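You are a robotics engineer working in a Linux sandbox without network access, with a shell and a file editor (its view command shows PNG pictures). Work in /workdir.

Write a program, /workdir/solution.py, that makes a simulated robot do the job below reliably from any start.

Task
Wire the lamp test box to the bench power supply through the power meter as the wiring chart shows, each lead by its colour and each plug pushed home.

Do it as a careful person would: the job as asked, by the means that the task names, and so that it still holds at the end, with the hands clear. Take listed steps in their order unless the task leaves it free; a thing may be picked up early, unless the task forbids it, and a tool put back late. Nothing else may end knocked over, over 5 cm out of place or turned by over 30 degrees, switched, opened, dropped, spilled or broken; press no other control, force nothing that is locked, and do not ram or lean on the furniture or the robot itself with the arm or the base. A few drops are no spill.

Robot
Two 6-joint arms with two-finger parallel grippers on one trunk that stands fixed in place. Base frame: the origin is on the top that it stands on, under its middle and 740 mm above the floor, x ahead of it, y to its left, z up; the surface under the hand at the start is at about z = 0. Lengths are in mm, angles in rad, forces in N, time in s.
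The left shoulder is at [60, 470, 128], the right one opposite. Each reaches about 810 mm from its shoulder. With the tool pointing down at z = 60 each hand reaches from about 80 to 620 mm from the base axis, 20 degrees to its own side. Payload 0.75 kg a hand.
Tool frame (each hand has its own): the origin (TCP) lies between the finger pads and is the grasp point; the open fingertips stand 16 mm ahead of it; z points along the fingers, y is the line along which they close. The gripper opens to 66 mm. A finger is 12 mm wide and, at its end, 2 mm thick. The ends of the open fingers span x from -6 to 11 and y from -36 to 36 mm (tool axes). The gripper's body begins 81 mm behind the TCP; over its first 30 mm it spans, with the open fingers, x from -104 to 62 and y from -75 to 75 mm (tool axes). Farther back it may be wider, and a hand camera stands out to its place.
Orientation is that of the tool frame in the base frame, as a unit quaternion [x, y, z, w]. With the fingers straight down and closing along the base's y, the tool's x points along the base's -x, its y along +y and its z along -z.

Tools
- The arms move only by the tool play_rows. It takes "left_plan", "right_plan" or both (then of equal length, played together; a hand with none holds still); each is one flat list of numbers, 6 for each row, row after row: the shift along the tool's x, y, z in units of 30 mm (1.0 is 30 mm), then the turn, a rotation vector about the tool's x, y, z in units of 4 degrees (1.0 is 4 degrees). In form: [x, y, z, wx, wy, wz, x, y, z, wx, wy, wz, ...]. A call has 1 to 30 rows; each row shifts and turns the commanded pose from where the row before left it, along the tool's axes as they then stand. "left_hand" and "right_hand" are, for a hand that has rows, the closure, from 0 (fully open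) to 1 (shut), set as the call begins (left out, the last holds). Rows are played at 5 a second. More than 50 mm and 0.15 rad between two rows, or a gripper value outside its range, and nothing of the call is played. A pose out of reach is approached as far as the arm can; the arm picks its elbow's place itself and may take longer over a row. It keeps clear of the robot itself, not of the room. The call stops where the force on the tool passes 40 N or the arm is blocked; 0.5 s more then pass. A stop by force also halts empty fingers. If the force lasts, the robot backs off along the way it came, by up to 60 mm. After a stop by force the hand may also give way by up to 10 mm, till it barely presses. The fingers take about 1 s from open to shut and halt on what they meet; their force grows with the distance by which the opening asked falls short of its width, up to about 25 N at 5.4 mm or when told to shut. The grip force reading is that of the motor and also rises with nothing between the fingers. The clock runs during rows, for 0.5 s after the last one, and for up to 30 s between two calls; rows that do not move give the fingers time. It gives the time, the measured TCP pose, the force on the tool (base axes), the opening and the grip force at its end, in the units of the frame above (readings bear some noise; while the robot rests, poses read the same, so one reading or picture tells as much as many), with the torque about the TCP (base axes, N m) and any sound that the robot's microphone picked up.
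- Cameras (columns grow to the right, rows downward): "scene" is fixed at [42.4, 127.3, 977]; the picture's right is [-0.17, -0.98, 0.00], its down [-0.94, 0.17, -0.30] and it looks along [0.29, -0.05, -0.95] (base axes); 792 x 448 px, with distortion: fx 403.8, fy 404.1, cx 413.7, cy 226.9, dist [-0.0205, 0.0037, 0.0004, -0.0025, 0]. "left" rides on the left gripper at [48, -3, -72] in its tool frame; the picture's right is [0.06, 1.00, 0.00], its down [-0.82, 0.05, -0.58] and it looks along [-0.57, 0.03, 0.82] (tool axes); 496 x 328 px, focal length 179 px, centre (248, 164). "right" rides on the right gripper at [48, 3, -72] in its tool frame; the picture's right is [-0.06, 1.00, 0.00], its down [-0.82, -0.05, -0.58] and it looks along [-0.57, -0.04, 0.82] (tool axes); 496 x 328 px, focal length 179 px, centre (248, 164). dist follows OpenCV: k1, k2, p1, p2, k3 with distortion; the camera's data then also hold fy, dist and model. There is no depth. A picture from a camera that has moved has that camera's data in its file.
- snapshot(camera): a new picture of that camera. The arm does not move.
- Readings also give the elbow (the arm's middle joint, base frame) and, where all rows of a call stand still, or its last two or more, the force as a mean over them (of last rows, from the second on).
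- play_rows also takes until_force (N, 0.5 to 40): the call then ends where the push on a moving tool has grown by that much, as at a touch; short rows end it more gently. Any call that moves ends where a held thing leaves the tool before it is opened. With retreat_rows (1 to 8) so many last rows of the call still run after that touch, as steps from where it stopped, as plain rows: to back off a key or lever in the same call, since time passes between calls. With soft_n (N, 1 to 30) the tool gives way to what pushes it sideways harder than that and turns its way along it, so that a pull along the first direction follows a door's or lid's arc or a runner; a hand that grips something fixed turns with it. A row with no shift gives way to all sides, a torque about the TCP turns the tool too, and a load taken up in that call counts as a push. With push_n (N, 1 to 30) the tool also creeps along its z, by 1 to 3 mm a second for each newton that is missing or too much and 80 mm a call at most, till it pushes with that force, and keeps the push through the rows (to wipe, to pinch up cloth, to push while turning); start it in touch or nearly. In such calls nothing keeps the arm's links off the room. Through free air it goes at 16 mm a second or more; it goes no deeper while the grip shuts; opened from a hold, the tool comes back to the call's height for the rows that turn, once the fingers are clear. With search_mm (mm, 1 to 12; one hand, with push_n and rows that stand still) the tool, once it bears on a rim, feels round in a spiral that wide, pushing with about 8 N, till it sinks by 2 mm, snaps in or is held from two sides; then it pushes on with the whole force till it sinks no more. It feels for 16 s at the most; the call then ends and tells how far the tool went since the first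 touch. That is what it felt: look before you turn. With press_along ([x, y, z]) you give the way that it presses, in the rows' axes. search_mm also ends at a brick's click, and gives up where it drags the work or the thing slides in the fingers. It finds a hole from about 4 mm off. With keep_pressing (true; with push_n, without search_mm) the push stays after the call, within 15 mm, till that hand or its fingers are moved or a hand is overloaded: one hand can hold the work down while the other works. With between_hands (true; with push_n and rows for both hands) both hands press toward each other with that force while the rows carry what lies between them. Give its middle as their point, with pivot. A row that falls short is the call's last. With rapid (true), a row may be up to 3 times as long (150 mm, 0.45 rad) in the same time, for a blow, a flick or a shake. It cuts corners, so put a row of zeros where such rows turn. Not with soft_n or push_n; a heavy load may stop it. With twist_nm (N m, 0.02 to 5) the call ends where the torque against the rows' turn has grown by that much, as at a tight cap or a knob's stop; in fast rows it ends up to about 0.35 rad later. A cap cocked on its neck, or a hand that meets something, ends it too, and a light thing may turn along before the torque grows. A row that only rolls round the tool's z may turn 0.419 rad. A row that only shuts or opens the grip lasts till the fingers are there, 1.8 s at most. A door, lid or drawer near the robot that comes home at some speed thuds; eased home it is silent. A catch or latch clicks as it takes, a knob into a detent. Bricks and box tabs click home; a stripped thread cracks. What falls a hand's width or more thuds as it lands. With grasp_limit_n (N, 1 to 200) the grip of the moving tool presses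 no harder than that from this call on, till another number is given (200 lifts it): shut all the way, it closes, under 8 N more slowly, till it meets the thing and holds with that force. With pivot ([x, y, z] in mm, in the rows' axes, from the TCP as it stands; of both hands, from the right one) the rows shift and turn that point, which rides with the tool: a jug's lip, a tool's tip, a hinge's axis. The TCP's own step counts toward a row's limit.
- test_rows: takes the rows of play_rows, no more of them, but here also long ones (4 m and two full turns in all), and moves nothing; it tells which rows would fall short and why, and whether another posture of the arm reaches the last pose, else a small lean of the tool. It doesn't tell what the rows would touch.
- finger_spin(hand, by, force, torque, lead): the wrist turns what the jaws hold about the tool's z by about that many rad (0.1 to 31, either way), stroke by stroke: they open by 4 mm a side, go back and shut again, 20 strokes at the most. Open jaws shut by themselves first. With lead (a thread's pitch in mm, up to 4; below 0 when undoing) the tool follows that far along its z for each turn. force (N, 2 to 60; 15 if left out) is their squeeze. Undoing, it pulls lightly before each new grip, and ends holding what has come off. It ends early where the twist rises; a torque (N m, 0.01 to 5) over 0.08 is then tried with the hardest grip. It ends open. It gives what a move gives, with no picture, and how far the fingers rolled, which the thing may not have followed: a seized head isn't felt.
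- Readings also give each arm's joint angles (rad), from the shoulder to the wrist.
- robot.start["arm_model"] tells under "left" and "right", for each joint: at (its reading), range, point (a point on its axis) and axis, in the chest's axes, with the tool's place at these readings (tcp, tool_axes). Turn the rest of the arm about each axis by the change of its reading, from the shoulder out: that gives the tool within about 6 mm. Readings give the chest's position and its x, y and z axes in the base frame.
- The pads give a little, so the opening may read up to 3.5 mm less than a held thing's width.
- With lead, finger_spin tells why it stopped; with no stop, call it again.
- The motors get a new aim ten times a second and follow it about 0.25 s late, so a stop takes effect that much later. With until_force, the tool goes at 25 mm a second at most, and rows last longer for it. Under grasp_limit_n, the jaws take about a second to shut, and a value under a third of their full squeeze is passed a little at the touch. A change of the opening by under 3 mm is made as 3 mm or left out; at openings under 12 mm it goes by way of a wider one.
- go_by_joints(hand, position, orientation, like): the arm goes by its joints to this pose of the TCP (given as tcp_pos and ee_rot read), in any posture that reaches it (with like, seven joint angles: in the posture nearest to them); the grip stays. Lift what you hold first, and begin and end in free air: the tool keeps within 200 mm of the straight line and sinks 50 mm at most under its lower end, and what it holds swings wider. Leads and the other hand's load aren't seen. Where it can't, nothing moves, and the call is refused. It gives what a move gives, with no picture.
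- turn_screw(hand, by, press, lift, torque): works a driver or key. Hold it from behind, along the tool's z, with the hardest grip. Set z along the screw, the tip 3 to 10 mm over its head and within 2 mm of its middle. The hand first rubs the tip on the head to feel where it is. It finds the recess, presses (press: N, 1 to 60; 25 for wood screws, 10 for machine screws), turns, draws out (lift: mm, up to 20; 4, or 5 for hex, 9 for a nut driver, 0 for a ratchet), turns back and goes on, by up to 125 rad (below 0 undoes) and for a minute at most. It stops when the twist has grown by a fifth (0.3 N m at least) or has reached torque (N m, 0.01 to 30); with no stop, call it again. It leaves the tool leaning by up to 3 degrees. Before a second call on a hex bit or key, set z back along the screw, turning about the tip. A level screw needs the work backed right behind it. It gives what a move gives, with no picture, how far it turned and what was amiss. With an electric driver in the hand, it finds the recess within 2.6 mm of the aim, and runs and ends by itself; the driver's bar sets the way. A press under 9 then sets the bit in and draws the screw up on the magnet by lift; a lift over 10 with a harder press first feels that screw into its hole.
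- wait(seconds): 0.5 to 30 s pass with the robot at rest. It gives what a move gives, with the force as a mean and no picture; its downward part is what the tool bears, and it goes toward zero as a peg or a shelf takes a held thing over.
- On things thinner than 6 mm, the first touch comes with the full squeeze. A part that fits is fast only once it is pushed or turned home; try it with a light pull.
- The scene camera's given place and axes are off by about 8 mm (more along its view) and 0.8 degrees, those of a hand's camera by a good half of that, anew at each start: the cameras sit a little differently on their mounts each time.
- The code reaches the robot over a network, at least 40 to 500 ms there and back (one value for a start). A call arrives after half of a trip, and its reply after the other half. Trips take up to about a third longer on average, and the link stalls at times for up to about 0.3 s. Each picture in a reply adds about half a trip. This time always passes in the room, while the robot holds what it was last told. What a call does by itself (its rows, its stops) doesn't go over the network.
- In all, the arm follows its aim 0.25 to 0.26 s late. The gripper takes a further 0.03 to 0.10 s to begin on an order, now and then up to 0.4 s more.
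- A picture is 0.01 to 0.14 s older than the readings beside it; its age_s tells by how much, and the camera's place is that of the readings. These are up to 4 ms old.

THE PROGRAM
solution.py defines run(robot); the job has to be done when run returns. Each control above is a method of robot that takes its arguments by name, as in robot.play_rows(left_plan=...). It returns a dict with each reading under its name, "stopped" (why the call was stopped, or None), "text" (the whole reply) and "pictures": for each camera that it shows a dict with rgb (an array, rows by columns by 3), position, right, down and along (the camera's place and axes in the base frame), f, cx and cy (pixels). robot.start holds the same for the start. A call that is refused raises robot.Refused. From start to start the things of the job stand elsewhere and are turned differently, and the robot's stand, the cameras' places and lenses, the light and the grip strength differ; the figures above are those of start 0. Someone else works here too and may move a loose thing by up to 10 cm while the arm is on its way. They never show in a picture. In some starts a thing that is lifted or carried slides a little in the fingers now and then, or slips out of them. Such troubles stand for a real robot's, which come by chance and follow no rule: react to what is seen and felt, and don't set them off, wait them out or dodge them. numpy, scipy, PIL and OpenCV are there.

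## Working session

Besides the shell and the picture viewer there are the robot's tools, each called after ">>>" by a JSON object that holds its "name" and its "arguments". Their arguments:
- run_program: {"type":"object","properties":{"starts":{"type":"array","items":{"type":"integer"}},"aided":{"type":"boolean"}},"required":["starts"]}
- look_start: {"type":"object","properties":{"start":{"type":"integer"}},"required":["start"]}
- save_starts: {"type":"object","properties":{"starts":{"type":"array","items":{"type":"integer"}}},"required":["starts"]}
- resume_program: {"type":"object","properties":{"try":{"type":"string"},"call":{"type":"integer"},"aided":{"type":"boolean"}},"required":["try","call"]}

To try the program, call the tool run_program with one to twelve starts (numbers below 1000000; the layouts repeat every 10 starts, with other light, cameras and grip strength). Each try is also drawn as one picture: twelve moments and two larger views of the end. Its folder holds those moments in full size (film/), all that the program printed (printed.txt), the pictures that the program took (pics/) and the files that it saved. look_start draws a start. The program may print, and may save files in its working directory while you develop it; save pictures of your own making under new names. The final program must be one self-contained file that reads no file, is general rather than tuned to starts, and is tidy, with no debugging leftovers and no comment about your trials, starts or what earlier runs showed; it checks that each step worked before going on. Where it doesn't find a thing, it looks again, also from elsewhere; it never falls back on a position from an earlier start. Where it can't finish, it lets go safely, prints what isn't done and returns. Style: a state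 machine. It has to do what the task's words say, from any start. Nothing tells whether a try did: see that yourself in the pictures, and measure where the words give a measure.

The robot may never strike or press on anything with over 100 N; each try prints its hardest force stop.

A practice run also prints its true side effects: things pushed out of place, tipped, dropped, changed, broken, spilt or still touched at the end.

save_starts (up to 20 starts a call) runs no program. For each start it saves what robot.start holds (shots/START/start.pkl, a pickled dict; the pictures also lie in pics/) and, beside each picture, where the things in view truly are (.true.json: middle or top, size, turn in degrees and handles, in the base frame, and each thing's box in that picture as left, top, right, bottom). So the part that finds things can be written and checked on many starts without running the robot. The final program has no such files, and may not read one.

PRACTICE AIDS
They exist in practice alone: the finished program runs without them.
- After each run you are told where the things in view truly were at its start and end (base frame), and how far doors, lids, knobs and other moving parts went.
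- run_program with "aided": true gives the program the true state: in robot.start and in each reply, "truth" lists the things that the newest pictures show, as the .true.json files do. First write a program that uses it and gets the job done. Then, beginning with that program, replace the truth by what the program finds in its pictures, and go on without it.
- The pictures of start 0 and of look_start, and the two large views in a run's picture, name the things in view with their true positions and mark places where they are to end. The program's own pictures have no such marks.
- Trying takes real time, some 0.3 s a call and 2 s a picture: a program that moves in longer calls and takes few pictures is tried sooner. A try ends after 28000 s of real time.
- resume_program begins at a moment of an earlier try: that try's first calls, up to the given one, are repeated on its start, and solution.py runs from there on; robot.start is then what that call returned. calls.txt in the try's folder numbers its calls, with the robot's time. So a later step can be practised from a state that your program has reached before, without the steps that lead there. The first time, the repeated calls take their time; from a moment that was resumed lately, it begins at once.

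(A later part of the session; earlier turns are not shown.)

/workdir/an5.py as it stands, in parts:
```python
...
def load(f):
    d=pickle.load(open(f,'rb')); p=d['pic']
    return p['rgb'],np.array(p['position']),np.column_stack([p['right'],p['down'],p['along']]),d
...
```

View /workdir/tmp/a.png

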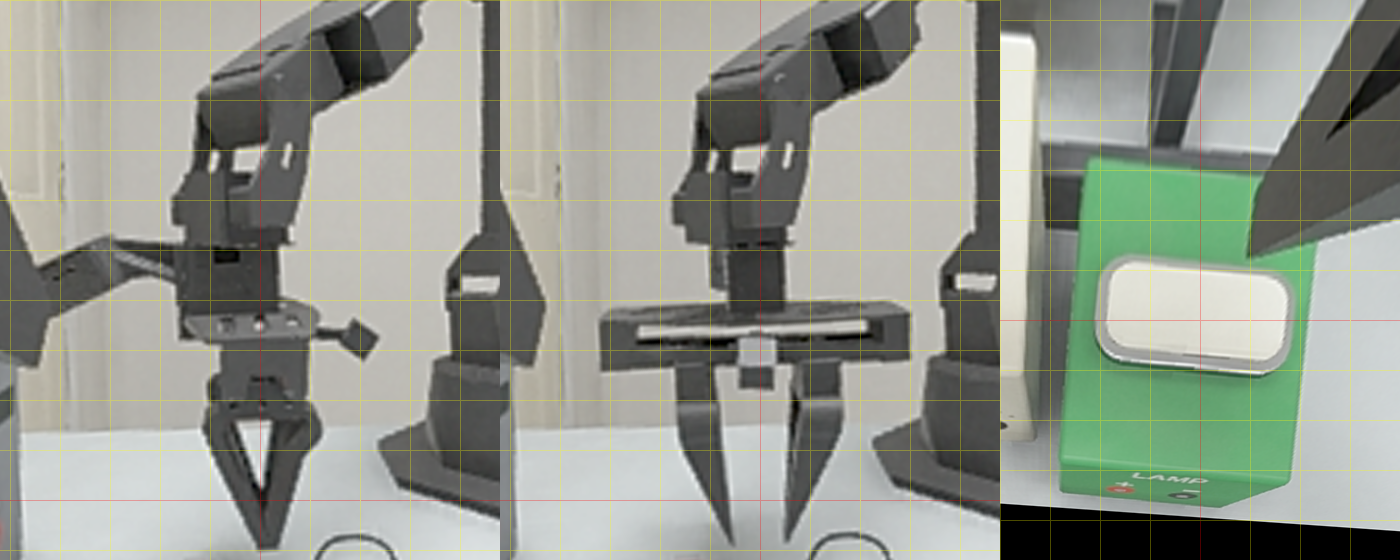

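```bash
cd /workdir && ls && cat devlib.py && cat mont.py crop.py
```

```text
__pycache__
an1.py
an2.py
an3.py
an4.py
an5.py
crop.py
devlib.py
mont.py
pics
runs
shots
solution.py
start0
tmp
import os, time, pickle, sys
import numpy as np, cv2
from scipy.spatial.transform import Rotation as Rot
np.set_printoptions(suppress=True, linewidth=200)
Z = np.array([0, 0, 1.])
def tool_R(heading, tilt, flip=False, lean=0.):
    h, t = np.radians(heading), np.radians(tilt)
    d = np.array([np.cos(h), np.sin(h), 0])
    z = -np.cos(t)*Z + np.sin(t)*d
    y = np.cross(Z, d)
    if flip: y = -y
    return Rot.from_rotvec(d*np.radians(lean)).as_matrix()@np.column_stack([np.cross(y, z), y, z])

def rows(p0, R0, p1, R1, step=40., turn=0.13, n=None):
    rv = Rot.from_matrix(R0.T@R1).as_rotvec()
    n = n or int(max(1, np.ceil(np.linalg.norm(p1-p0)/step), np.ceil(np.linalg.norm(rv)/turn)))
    out = []; R = R0
    for i in range(n):
        out += list(R.T@(p1-p0)/n/30) + list(np.degrees(rv/n)/4)
        R = R@Rot.from_rotvec(rv/n).as_matrix()
    return [float(v) for v in out]

def pose(r, h):
    return np.array(r[h+'_tcp_pos']), Rot.from_quat(r[h+'_ee_rot']).as_matrix()

class Dev:
    def __init__(s, robot):
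        s.robot = robot; s.r = robot.start; s.n = 0
        s.cmd = {h: pose(s.r, h) for h in ('left', 'right')}
    def go(s, h, p, R=None, step=40., still=0, v=True, **kw):
        p = np.array(p, float)
        if R is None: R = s.cmd[h][1]
        pl = rows(*s.cmd[h], p, R, step) + [0.]*6*still
        for i in range(0, len(pl), 180):
            s.r = r = s.robot.play_rows(**{h+'_plan': pl[i:i+180]}, **kw)
        s.cmd[h] = (p, R)
        if v: s.rep(h, 'go')
        return r
    def rep(s, h, tag=''):
        r = s.r; p, R = s.cmd[h]
        pm, Rm = pose(r, h)
        print(tag, h, p.round(1), 'err', (pm-p).round(1), np.degrees(Rot.from_matrix(Rm@R.T).as_rotvec()).round(1), 'F', r[h+'_force'], 'w', r[h+'_width'], r[h+'_gripper_force'], 't', r['t'], r['stopped'], s.extra(r))
    def extra(s, r):
        skip = ('t:', 'chest') + tuple(h+k for h in ('left', 'right') for k in ('_tcp', '_ee', '_force', '_moment', '_width', '_gripper', '_joint', '_elbow', ' joints allow'))
        return [l for l in r['text'].split('\n') if not l.startswith(skip)]
    def snap(s, c, tag=''):
        r = s.robot.snapshot(camera=c)
        s.n += 1
        rec = dict(pic=r['pictures'][c], cam=c, truth=r.get('truth'), r={k: v for k, v in s.r.items() if k not in ('pictures', 'truth')})
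        pickle.dump(rec, open(f's{s.n:03d}_{c}_{tag}.pkl', 'wb'))
        cv2.imwrite(f's{s.n:03d}_{c}_{tag}.png', rec['pic']['rgb'][:, :, ::-1])
        s.truth = r.get('truth')
        return rec

_log = open('log.txt', 'a', buffering=1)
def log(*a): print(*a, file=_log)
def _rep(s, h, tag=''):
    r = s.r
    if 'commanded pose is now the measured' in r['text']: s.cmd[h] = pose(r, h)
    p, R = s.cmd[h]; pm, Rm = pose(r, h)
    log(tag, h[0], pm.round(1), 'err', (pm-p).round(1), np.degrees(Rot.from_matrix(Rm@R.T).as_rotvec()).round(1), 'F', r[h+'_force'], 'w', r[h+'_width'], 't', r['t'], [e for e in s.extra(r) if 'mean force' not in e and 'stops so far' not in e])
Dev.rep = _rep
def plug(d, col, near):
    c = [t for t in d.truth if t['name'] == col+' banana plug']
    t = min(c, key=lambda t: np.linalg.norm(np.array(t['centre'])-near))
    return np.array(t['centre']), t['yaw'], t['tilt']
def boxes(d): return [(t['name'][:5], t['centre'], t['yaw'], t['tilt']) for t in d.truth if t['name'] in ('lamp test box', 'power meter', 'bench power supply')]
def settle(d, h, p, R=None, tol=0.7, n=5, **kw):
    p = np.array(p, float)
    d.go(h, p + getattr(d, 'bias', 0), R, still=1, **kw)
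    for i in range(n):
        e = p - pose(d.r, h)[0]
        if np.linalg.norm(e) < tol: break
        d.go(h, d.cmd[h][0] + e, still=1)

def rz(a): c, s = np.cos(a), np.sin(a); return np.array([[c, -s, 0], [s, c, 0], [0, 0, 1.]])
def ry(a): c, s = np.cos(a), np.sin(a); return np.array([[c, 0, s], [0, 1., 0], [-s, 0, c]])
L1, A1, L2, L3 = np.hypot(300, 60), np.arctan2(60, 300), 300., 199.8
def fk(h, q):
    s = -1 if h == 'left' else 1
    sh = np.array([60, -470.*s, 128.])
    R1 = rz(s*q[0]); el = sh + R1@ry(q[1]+A1)@Z*L1
    R3 = R1@ry(q[1]+q[2]); wr = el + R3@Z*L2
    R4 = R3@rz(s*q[3]); R = R4@ry(q[4])@rz(s*q[5]); p = wr + R@Z*L3
    ax = np.array([s*Z, R1[:, 1], R1[:, 1], s*R3[:, 2], R4[:, 1], s*R[:, 2]])
    pts = np.array([sh, sh, el, wr, wr, wr])
    return p, R, np.vstack([np.cross(ax, p-pts).T, ax.T])
def ik(h, p, R):
    s = -1 if h == 'left' else 1
    w = p - R[:, 2]*L3 - np.array([60, -470.*s, 128.])
    az = np.arctan2(w[1], w[0]); r = np.hypot(w[0], w[1]); D = np.linalg.norm(w)
    c = (D*D-L1*L1-L2*L2)/(2*L1*L2)
    if abs(c) > 1: return None
    e = np.arccos(c)
    a = np.arctan2(r, w[2]) - np.arctan2(L2*np.sin(e), L1+L2*c)
    M = (rz(az)@ry(a+e)).T@R
    return np.array([s*az, a-A1, e+A1, s*np.arctan2(M[1, 2], M[0, 2]), np.arccos(M[2, 2]), s*np.arctan2(M[2, 1], -M[2, 0])])
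def joints(r, h): return np.delete(np.array(r[h+'_joint angles']), 2)
KJ = np.array([72., 260, 250, 60, 160, 40])
def loaded(h, p, R, F, at=None):
    q = ik(h, p, R); _, _, J = fk(h, q); J = J.copy(); J[:3] /= 1000
    M = np.zeros(3) if at is None else np.cross((at-p)/1000, F)
    return fk(h, q + J.T@np.r_[F, M]/KJ)[:2]
import sys, glob, cv2, numpy as np
# mont.py cols scale files...
cols=int(sys.argv[1]); sc=float(sys.argv[2]); fs=sys.argv[3:]
ims=[]
for f in fs:
    im=cv2.imread(f)
    if im.shape[:2]!=(328,496): im=cv2.resize(im,(496,328))
    im=cv2.resize(im,None,fx=sc,fy=sc,interpolation=cv2.INTER_CUBIC if sc>1 else cv2.INTER_AREA)
    cv2.putText(im,f.split('/')[-1][:-4],(3,im.shape[0]-6),0,0.45,(0,255,255),1)
    ims.append(im)
while len(ims)%cols: ims.append(ims[0]*0)
cv2.imwrite('/workdir/tmp/a.png',np.vstack([np.hstack(ims[i:i+cols]) for i in range(0,len(ims),cols)]))
import sys,cv2,numpy as np
# crop.py cols scale x y w h files
cols=int(sys.argv[1]); s=float(sys.argv[2]); x,y,w,h=map(int,sys.argv[3:7]); ims=[]
for f in sys.argv[7:]:
    im=cv2.resize(cv2.imread(f)[y:y+h,x:x+w],None,fx=s,fy=s,interpolation=cv2.INTER_CUBIC)
    cv2.putText(im,f.split('/')[-1][:-4],(3,im.shape[0]-6),0,0.45,(0,255,255),1); ims.append(im)
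while len(ims)%cols: ims.append(ims[0]*0)
cv2.imwrite('/workdir/tmp/a.png',np.vstack([np.hstack(ims[i:i+cols]) for i in range(0,len(ims),cols)]))
```

```bash
cd /workdir && cat solution.py && ls runs && ls runs/011_start1 && cat an5.py
```

```text
import sys; sys.path.insert(0, '/workdir')
from devlib import *
def run(robot):
    d = Dev(robot)
    d.go('left', [250, 330, 200], tool_R(0, 0), still=2)
    d.go('left', [200, 250, 200], tool_R(0, -25), still=2)
    for c in (0, .25, .5, .62, .7, .83, 1.):
        d.go('left', d.cmd['left'][0], still=4, left_hand=c); d.snap('left', 'fing')
    d.go('left', [260, 260, 60], tool_R(0, 0), still=2, left_hand=.62)
    d.go('right', [260, 20, 180], tool_R(45, 30))
    d.go('right', [260, 20, 200], tool_R(90, 55), still=2); d.snap('right', 'hand')
    d.go('left', [260, 260, 60], tool_R(-90, 0), still=2); d.snap('right', 'hand')
    d.go('left', [260, 260, 60], tool_R(0, 0), still=2)
    d.go('left', [260, 260, 60], tool_R(90, 0), still=2); d.snap('right', 'hand')
    d.go('left', [260, 260, 60], tool_R(90, 0), still=4, left_hand=0.); d.snap('right', 'hand')
    d.go('left', [260, 330, 160], tool_R(0, 0), still=2)
    d.go('right', [260, 20, 220], tool_R(45, 30))
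    d.go('right', [260, -100, 220], tool_R(0, 45), still=2); d.snap('right', 'chart')
    d.go('right', [300, 60, 220], tool_R(0, 45), still=2); d.snap('right', 'chart')
    d.go('right', [470, -70, 220], tool_R(0, -10), still=2); d.snap('right', 'lamp')
002_start0
003_start0
004_start0
005_start0
006_start0
006_start7
007_start0
008_start0
009_start0
010_start0
011_start1
011_start12
011_start3
011_start4
011_start6
011_start9
012_start0
calls.txt
film
film.png
log.txt
pics
printed.txt
s001_left_top.pkl
s001_left_top.png
s002_left_top.pkl
s002_left_top.png
s003_left_top.pkl
s003_left_top.png
s004_left_top.pkl
s004_left_top.png
s005_left_top.pkl
s005_left_top.png
s006_left_box.pkl
s006_left_box.png
s007_left_box.pkl
s007_left_box.png
s008_left_box.pkl
s008_left_box.png
s009_left_box.pkl
s009_left_box.png
s010_left_pre.pkl
s010_left_pre.png
s011_left_pre.pkl
s011_left_pre.png
s012_left_pre.pkl
s012_left_pre.png
s013_left_pre.pkl
s013_left_pre.png
s014_left_pre.pkl
s014_left_pre.png
s015_left_pre.pkl
s015_left_pre.png
s016_right_top.pkl
s016_right_top.png
s017_right_top.pkl
s017_right_top.png
s018_right_top.pkl
s018_right_top.png
s019_right_box.pkl
s019_right_box.png
s020_right_box.pkl
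s020_right_box.png
s021_right_box.pkl
s021_right_box.png
s022_right_box.pkl
s022_right_box.png
s023_right_pre.pkl
s023_right_pre.png
s024_right_pre.pkl
s024_right_pre.png
solution.py
things.pkl
import sys; sys.path.insert(0,'/workdir')
from devlib import *
def load(f):
    d=pickle.load(open(f,'rb')); p=d['pic']
    return p['rgb'],np.array(p['position']),np.column_stack([p['right'],p['down'],p['along']]),d
def proj(P,c,R):
    q=(P-c)@R; return np.stack([247.5+179.3*q[...,0]/q[...,2],163.5+179.3*q[...,1]/q[...,2]],-1)
def rect(f,o,eu,ev,ur,vr,s=2):
    im,c,R,d=load(f'/workdir/runs/012_start0/{f}.pkl')
    u,v=np.meshgrid(np.arange(*ur,1/s),np.arange(*vr,1/s))
    uv=proj(np.array(o)+u[...,None]*np.array(eu)+v[...,None]*np.array(ev),c,R).astype(np.float32)
    im=cv2.remap((255*(im/255)**.6).astype(np.uint8),uv[...,0],uv[...,1],cv2.INTER_CUBIC)[:,:,::-1].copy()
    g=im.copy()
    for a in range(-300,300,25):
        cv2.line(g,(int((a-ur[0])*s),0),(int((a-ur[0])*s),999),(0,0,255) if a==0 else (0,255,255)); cv2.line(g,(0,int((a-vr[0])*s)),(999,int((a-vr[0])*s)),(0,0,255) if a==0 else (0,255,255))
    return cv2.addWeighted(im,.7,g,.3,0)
out=[]
for f,ax in (('s008_right_hand',0),('s010_right_hand',1)):
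    d=load(f'/workdir/runs/012_start0/{f}.pkl')[3]; p,R=pose(d['r'],'left')
    out.append(rect(f,p,R[:,ax],R[:,2],(-130,120),(-250,30)))
out.append(rect('s014_right_lamp',[446,-70,88],[0,-1,0],[-1,0,0],(-100,100),(-160,120)))
cv2.imwrite('a.png',np.hstack(out))
# chart corners by triangulation
def tri(obs):
    A=np.zeros((3,3)); b=np.zeros(3)
    for f,(u,v) in obs:
        im,c,R,d=load(f'/workdir/runs/012_start0/{f}.pkl'); r=R@[(u-247.5)/179.3,(v-163.5)/179.3,1]; r/=np.linalg.norm(r); M=np.eye(3)-np.outer(r,r); A+=M; b+=M@c
    return np.linalg.solve(A,b).round()
print('bottom right corner',tri([('s013_right_chart',(1174-992,479-328)),('s014_right_lamp',(1682-1488,532-328))]))
print('lamp- dot',tri([('s013_right_chart',(1200.5-992,534-328)),('s014_right_lamp',(1715.5-1488,621-328))]))
print('in+ dot',tri([('s013_right_chart',(1286-992,534-328)),('s014_right_lamp',(1852-1488,620-328))]))
```

```bash
cd /workdir && python mont.py 4 1 runs/011_start1/s00*.png runs/011_start1/s01[0-1]*.png runs/011_start1/s01[6-9]*.png runs/011_start1/s020*.png && python -c "
import pickle
t=pickle.load(open('runs/011_start1/things.pkl','rb'))
for x in (t if isinstance(t,list) else t.items()): print(x)
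"
```

```text
(('red test lead', (323.0, 354.0, 3.0)), {'name': 'red test lead', 'centre': [323.0, 354.0, 3.0], 'corners': [[307.0, 413.0, 2.0], [308.0, 276.0, 6.0], [348.0, 279.0, 6.0], [337.0, 414.0, 2.0]], 'top_z': 6.0})
(('red banana plug', (310.0, 251.0, 6.0)), {'name': 'red banana plug', 'centre': [310.0, 251.0, 6.0], 'size': [12.0, 12.0, 54.0], 'yaw': 3.0, 'tilt': 90, 'foot_top_z': [0.0, 12.0]})
(('red banana plug', (350.0, 254.0, 6.0)), {'name': 'red banana plug', 'centre': [350.0, 254.0, 6.0], 'size': [12.0, 12.0, 54.0], 'yaw': -175.0, 'tilt': 90, 'foot_top_z': [0.0, 12.0]})
(('black test lead', (244.0, 319.0, 3.0)), {'name': 'black test lead', 'centre': [244.0, 319.0, 3.0], 'corners': [[223.0, 378.0, 2.0], [227.0, 242.0, 6.0], [267.0, 243.0, 6.0], [254.0, 379.0, 2.0]], 'top_z': 6.0})
(('black banana plug', (228.0, 217.0, 6.0)), {'name': 'black banana plug', 'centre': [228.0, 217.0, 6.0], 'size': [12.0, 12.0, 54.0], 'yaw': -10.0, 'tilt': 90, 'foot_top_z': [0.0, 12.0]})
(('black banana plug', (268.0, 218.0, 6.0)), {'name': 'black banana plug', 'centre': [268.0, 218.0, 6.0], 'size': [12.0, 12.0, 54.0], 'yaw': 0.0, 'tilt': 90, 'foot_top_z': [0.0, 12.0]})
(('yellow test lead', (334.0, -58.0, 3.0)), {'name': 'yellow test lead', 'centre': [334.0, -58.0, 3.0], 'corners': [[315.0, -119.0, 2.0], [347.0, -119.0, 2.0], [360.0, 16.0, 6.0], [320.0, 20.0, 6.0]], 'top_z': 6.0})
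(('yellow banana plug', (322.0, 44.0, 6.0)), {'name': 'yellow banana plug', 'centre': [322.0, 44.0, 6.0], 'size': [12.0, 12.0, 54.0], 'yaw': -8.0, 'tilt': 90, 'foot_top_z': [0.0, 12.0]})
(('yellow banana plug', (362.0, 41.0, 6.0)), {'name': 'yellow banana plug', 'centre': [362.0, 41.0, 6.0], 'size': [12.0, 12.0, 54.0], 'yaw': -6.0, 'tilt': 90, 'foot_top_z': [0.0, 12.0]})
(('blue test lead', (289.0, 62.0, 3.0)), {'name': 'blue test lead', 'centre': [289.0, 62.0, 3.0], 'corners': [[254.0, 10.0, 2.0], [279.0, 2.0, 2.0], [336.0, 125.0, 6.0], [299.0, 140.0, 6.0]], 'top_z': 6.0})
(('blue banana plug', (308.0, 163.0, 6.0)), {'name': 'blue banana plug', 'centre': [308.0, 163.0, 6.0], 'size': [12.0, 12.0, 54.0], 'yaw': 165.0, 'tilt': 90, 'foot_top_z': [0.0, 12.0]})
(('blue banana plug', (345.0, 149.0, 6.0)), {'name': 'blue banana plug', 'centre': [345.0, 149.0, 6.0], 'size': [12.0, 12.0, 54.0], 'yaw': -84.0, 'tilt': 90, 'foot_top_z': [0.0, 12.0]})
(('blue workshop t-shirt', (328.0, -443.0, 44.0)), {'name': 'blue workshop t-shirt', 'centre': [328.0, -443.0, 44.0], 'corners': [[243.0, -342.0, 2.0], [265.0, -518.0, 61.0], [418.0, -514.0, 3.0], [393.0, -295.0, 7.0]], 'top_z': 144.0, 'own_corners': [[422.0, -434.0, 4.0], [318.0, -462.0, 2.0], [409.0, -314.0, 12.0], [397.0, -502.0, 1.0]], 'lies_open': 0.12, 'neck': [218.0, -410.0, 4.0]})
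(('bench power supply', (479.0, 320.0, 66.0)), {'name': 'bench power supply', 'centre': [479.0, 320.0, 66.0], 'size': [130.0, 161.0, 132.0], 'yaw': -90.0, 'tilt': 0, 'foot_top_z': [0.0, 132.0]})
(('power meter', (485.0, 150.0, 51.0)), {'name': 'power meter', 'centre': [485.0, 150.0, 51.0], 'size': [180.0, 150.0, 102.0], 'yaw': -90.0, 'tilt': 0, 'foot_top_z': [0.0, 102.0]})
(('lamp test box', (475.0, -17.0, 48.0)), {'name': 'lamp test box', 'centre': [475.0, -17.0, 48.0], 'size': [120.0, 150.0, 95.0], 'yaw': -91.0, 'tilt': 0, 'foot_top_z': [0.0, 95.0]})
```

View /workdir/tmp/a.png

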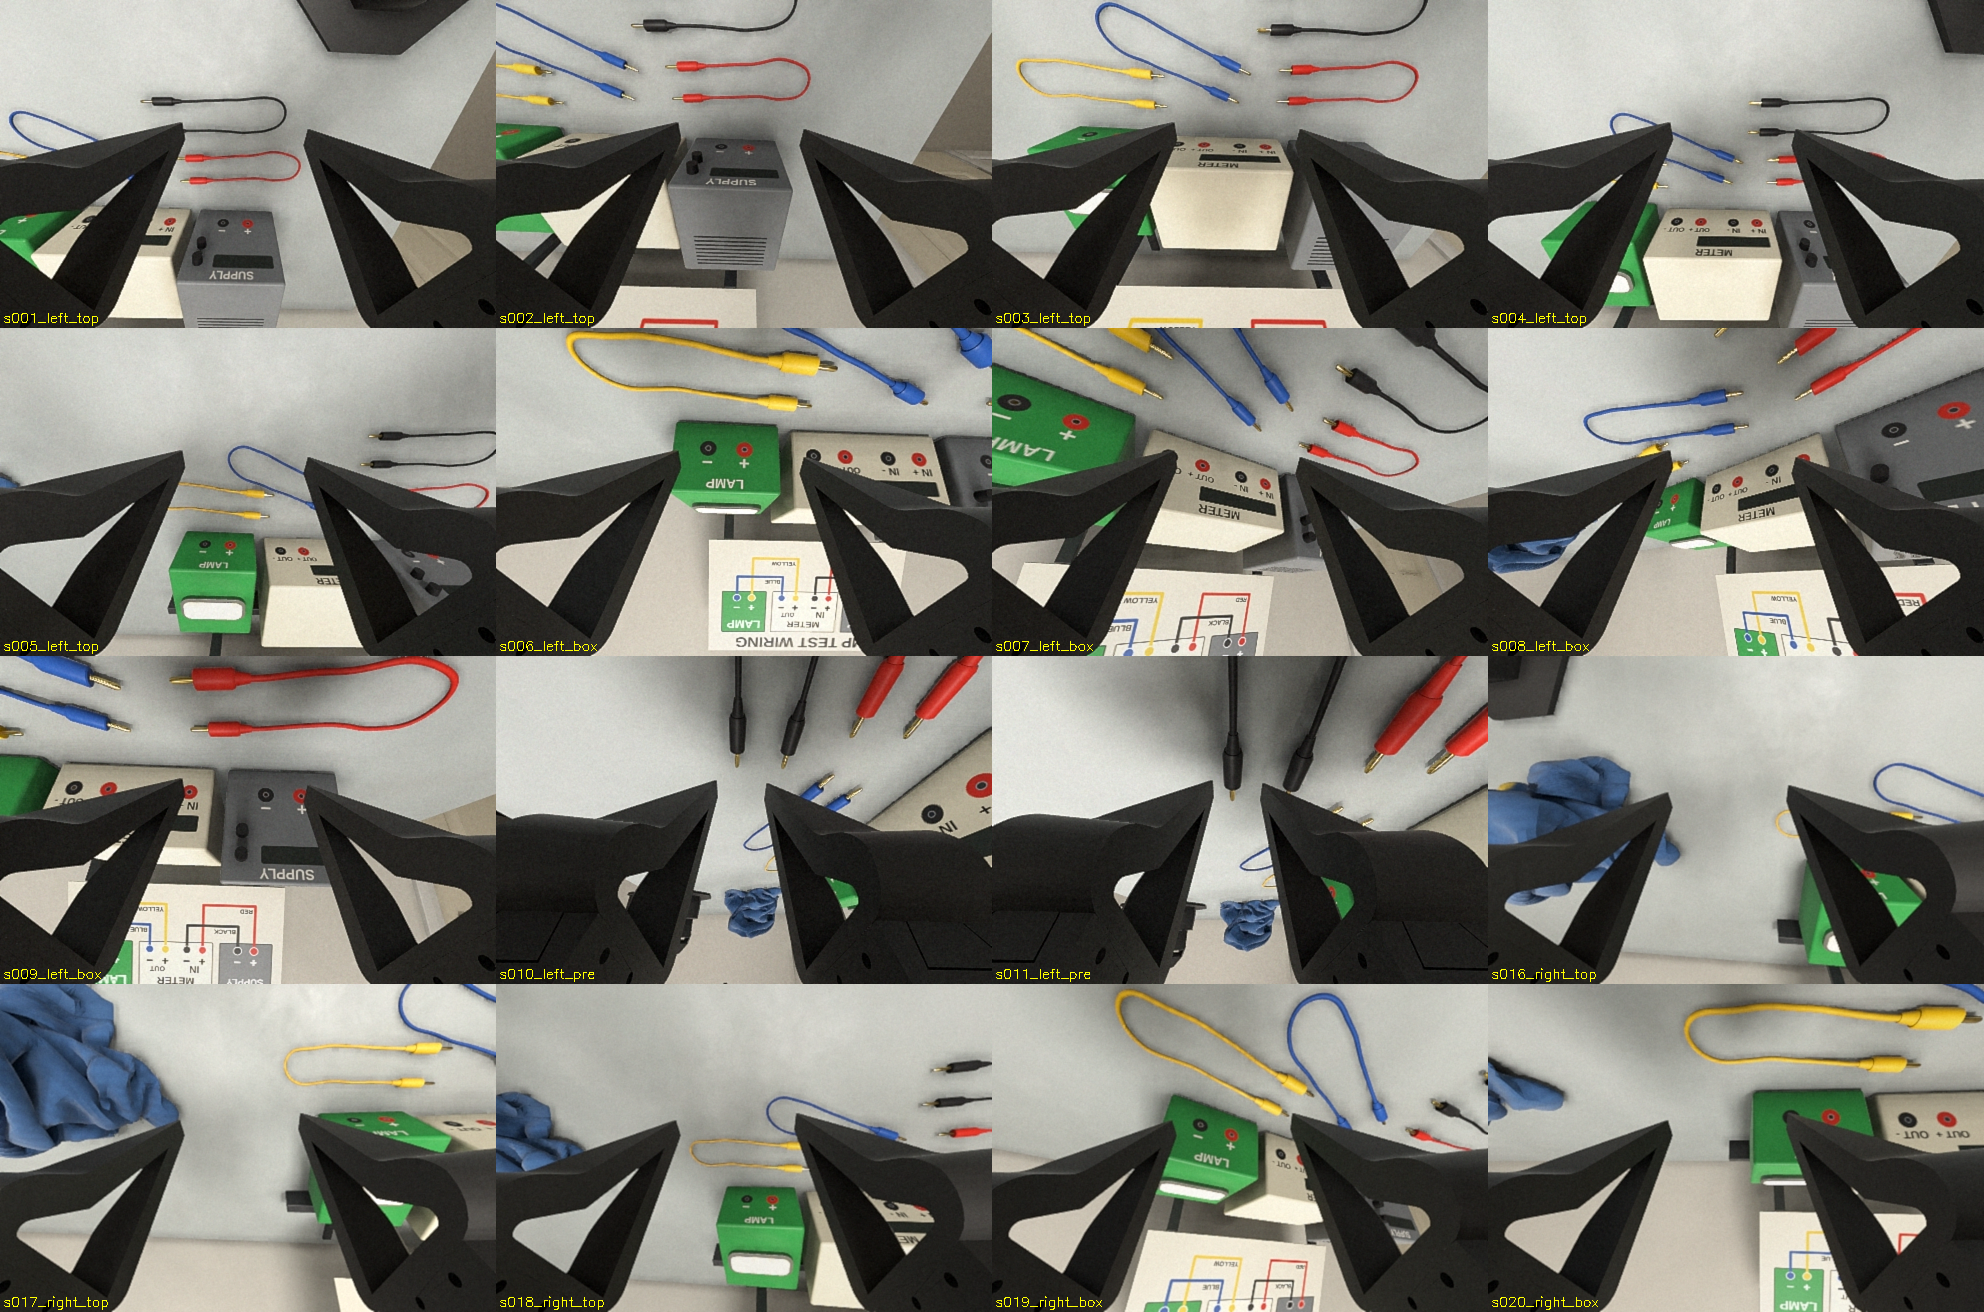

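```bash
cd /workdir && python -c "
import json,glob,pickle,numpy as np
for s in range(0,12):
    T={}
    for f in glob.glob(f'shots/{s}/pics/*.true.json')+glob.glob(f'shots/{s}/*.true.json'):
        j=json.load(open(f))
        L=j if isinstance(j,list) else j.get('things',j)
        for t in L:
            T[(t['name'],tuple(t['centre']))]=t
    print('--',s, ' '.join(f\"{t['name'][:5]}({t['centre'][0]:.0f},{t['centre'][1]:.0f},{t['yaw']+90:.0f})\" for t in T.values() if t['name'] in ('lamp test box','power meter','bench power supply')), [ (t['name'],t['centre']) for t in T.values() if not any(k in t['name'] for k in ('plug','lead','box','meter','supply'))])
    for c in ('red','black','yellow','blue'):
        print('   ',c,[tuple(int(v) for v in t['centre']) for t in T.values() if t['name']==c+' banana plug'],[tuple(int(v) for v in t['centre']) for t in T.values() if t['name']==c+' test lead'])
"; ls shots/0 shots/0/pics
```

```text
-- 0 lamp (446,-70,-3) bench(479,270,0) power(485,100,0) []
    red [(315, 150, 6), (354, 159, 6)] [(312, 253, 3)]
    black [(201, 183, 6), (240, 186, 6)] [(213, 285, 3)]
    yellow [(297, 57, 6), (337, 60, 6)] [(326, -42, 3)]
    blue [(189, 20, 6), (229, 14, 6)] [(194, -83, 3)]
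-- 1 bench(479,320,0) power(485,150,0) [('blue workshop t-shirt', [328.0, -443.0, 44.0]), ('light switch rocker', [734.0, 500.0, 453.0])]
    red [(310, 251, 6), (350, 254, 6)] [(323, 354, 3)]
    black [(228, 217, 6), (268, 218, 6)] [(244, 319, 3)]
    yellow [(322, 44, 6), (362, 41, 6)] [(334, -58, 3)]
    blue [(308, 163, 6), (345, 149, 6)] [(289, 62, 3)]
-- 2 lamp (476,-125,-3) bench(479,220,0) power(485,50,0) []
    red [(320, 221, 6), (355, 202, 6)] [(387, 300, 3)]
    black [(204, 70, 6), (244, 66, 6)] [(235, 168, 3)]
    yellow [(319, -10, 6), (359, -8, 6)] [(344, -111, 3)]
    blue [(223, -111, 6), (263, -111, 6)] [(244, -212, 3)]
-- 3 bench(479,320,0) power(485,150,0) lamp (485,-15,0) [('blue workshop t-shirt', [328.0, -443.0, 44.0])]
    red [(299, 304, 6), (339, 299, 6)] [(332, 402, 3)]
    black [(235, 189, 6), (275, 186, 6)] [(263, 289, 3)]
    yellow [(299, 79, 6), (336, 63, 6)] [(278, -22, 3)]
    blue [(310, 204, 6), (350, 204, 6)] [(334, 104, 7)]
-- 4 bench(468,227,-1) power(485,50,0) lamp (485,-115,0) []
    red [(279, 188, 6), (314, 207, 6)] [(248, 286, 3)]
    black [(228, 78, 6), (264, 96, 6)] [(202, 178, 3)]
    yellow [(302, -40, 6), (336, -20, 6)] [(370, -118, 3)]
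    blue [(189, -64, 6), (226, -48, 6)] [(247, -149, 3)]
-- 5 bench(442,273,0) power(485,100,0) lamp (485,-65,0) [('blue workshop t-shirt', [328.0, -493.0, 44.0])]
    red [(331, 137, 6), (371, 139, 6)] [(346, 239, 3)]
    black [(220, 240, 6), (253, 218, 6)] [(293, 313, 3)]
    yellow [(323, 8, 6), (362, -2, 6)] [(317, -96, 3)]
    blue [(158, 81, 6), (198, 81, 6)] [(178, -20, 3)]
-- 6 bench(479,320,0) power(485,150,0) [('blue workshop t-shirt', [328.0, -443.0, 44.0])]
    red [(309, 285, 6), (342, 309, 6)] [(267, 379, 3)]
    black [(182, 203, 6), (221, 198, 6)] [(215, 301, 3)]
    yellow [(316, 188, 6), (355, 182, 6)] [(320, 85, 3)]
    blue [(273, 101, 6), (315, 94, 6)] [(288, -3, 4)]
-- 7 bench(479,270,0) lamp (485,-65,0) power(485,100,0) []
    red [(312, 280, 6), (351, 274, 6)] [(346, 377, 3)]
    black [(194, 165, 6), (228, 145, 6)] [(261, 243, 3)]
    yellow [(331, 129, 6), (369, 116, 6)] [(319, 26, 3)]
    blue [(195, 3, 6), (235, -1, 6)] [(205, -100, 3)]
-- 8 bench(479,320,0) power(485,150,0) [('blue workshop t-shirt', [328.0, -443.0, 44.0])]
    red [(290, 227, 6), (328, 242, 6)] [(283, 332, 3)]
    black [(210, 330, 6), (250, 327, 6)] [(237, 429, 3)]
    yellow [(306, 15, 6), (340, -6, 6)] [(269, -81, 3)]
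    blue [(175, 55, 6), (214, 45, 6)] [(168, -48, 3)]
-- 9 lamp (443,-154,-27) bench(466,231,6) power(485,50,0) []
    red [(302, 81, 6), (341, 70, 6)] [(351, 172, 3)]
    black [(307, 192, 6), (346, 191, 6)] [(328, 293, 3)]
    yellow [(315, -14, 6), (355, -14, 6)] [(336, -115, 3)]
    blue [(196, -6, 6), (234, 6, 6)] [(245, -97, 3)]
-- 10 bench(479,270,0) power(485,100,0) lamp (446,-70,-3) [('blue workshop t-shirt', [328.0, -493.0, 44.0])]
    red [(315, 150, 6), (354, 159, 6)] [(312, 253, 3)]
    black [(201, 183, 6), (240, 186, 6)] [(213, 285, 3)]
    yellow [(297, 57, 6), (337, 60, 6)] [(326, -42, 3)]
    blue [(189, 20, 6), (229, 14, 6)] [(194, -83, 3)]
-- 11 bench(479,320,0) power(485,150,0) [('blue workshop t-shirt', [328.0, -443.0, 44.0]), ('light switch rocker', [734.0, 500.0, 453.0])]
    red [(310, 251, 6), (350, 254, 6)] [(323, 354, 3)]
    black [(228, 217, 6), (268, 218, 6)] [(244, 319, 3)]
    yellow [(322, 44, 6), (362, 41, 6)] [(334, -58, 3)]
    blue [(308, 163, 6), (345, 149, 6)] [(289, 62, 3)]
shots/0:
pics
start.pkl

shots/0/pics:
000_left.json
000_left.png
000_left.true.json
000_right.json
000_right.png
000_right.true.json
000_scene.json
000_scene.png
000_scene.true.json
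```

```bash
cd /workdir && python - <<'E'
import cv2,numpy as np,pickle
ims=[]
for s in range(10):
    st=pickle.load(open(f'shots/{s}/start.pkl','rb'))
    im=st['pictures']['scene']['rgb'][:,:,::-1].copy()
    im=cv2.resize(im,(660,373))
    cv2.putText(im,str(s),(5,25),0,0.9,(0,0,255),2); ims.append(im)
ims+= [ims[0]*0]*2
cv2.imwrite('tmp/a.png',np.vstack([np.hstack(ims[i:i+3]) for i in range(0,12,3)]))
E
```

```text
(no output)
```

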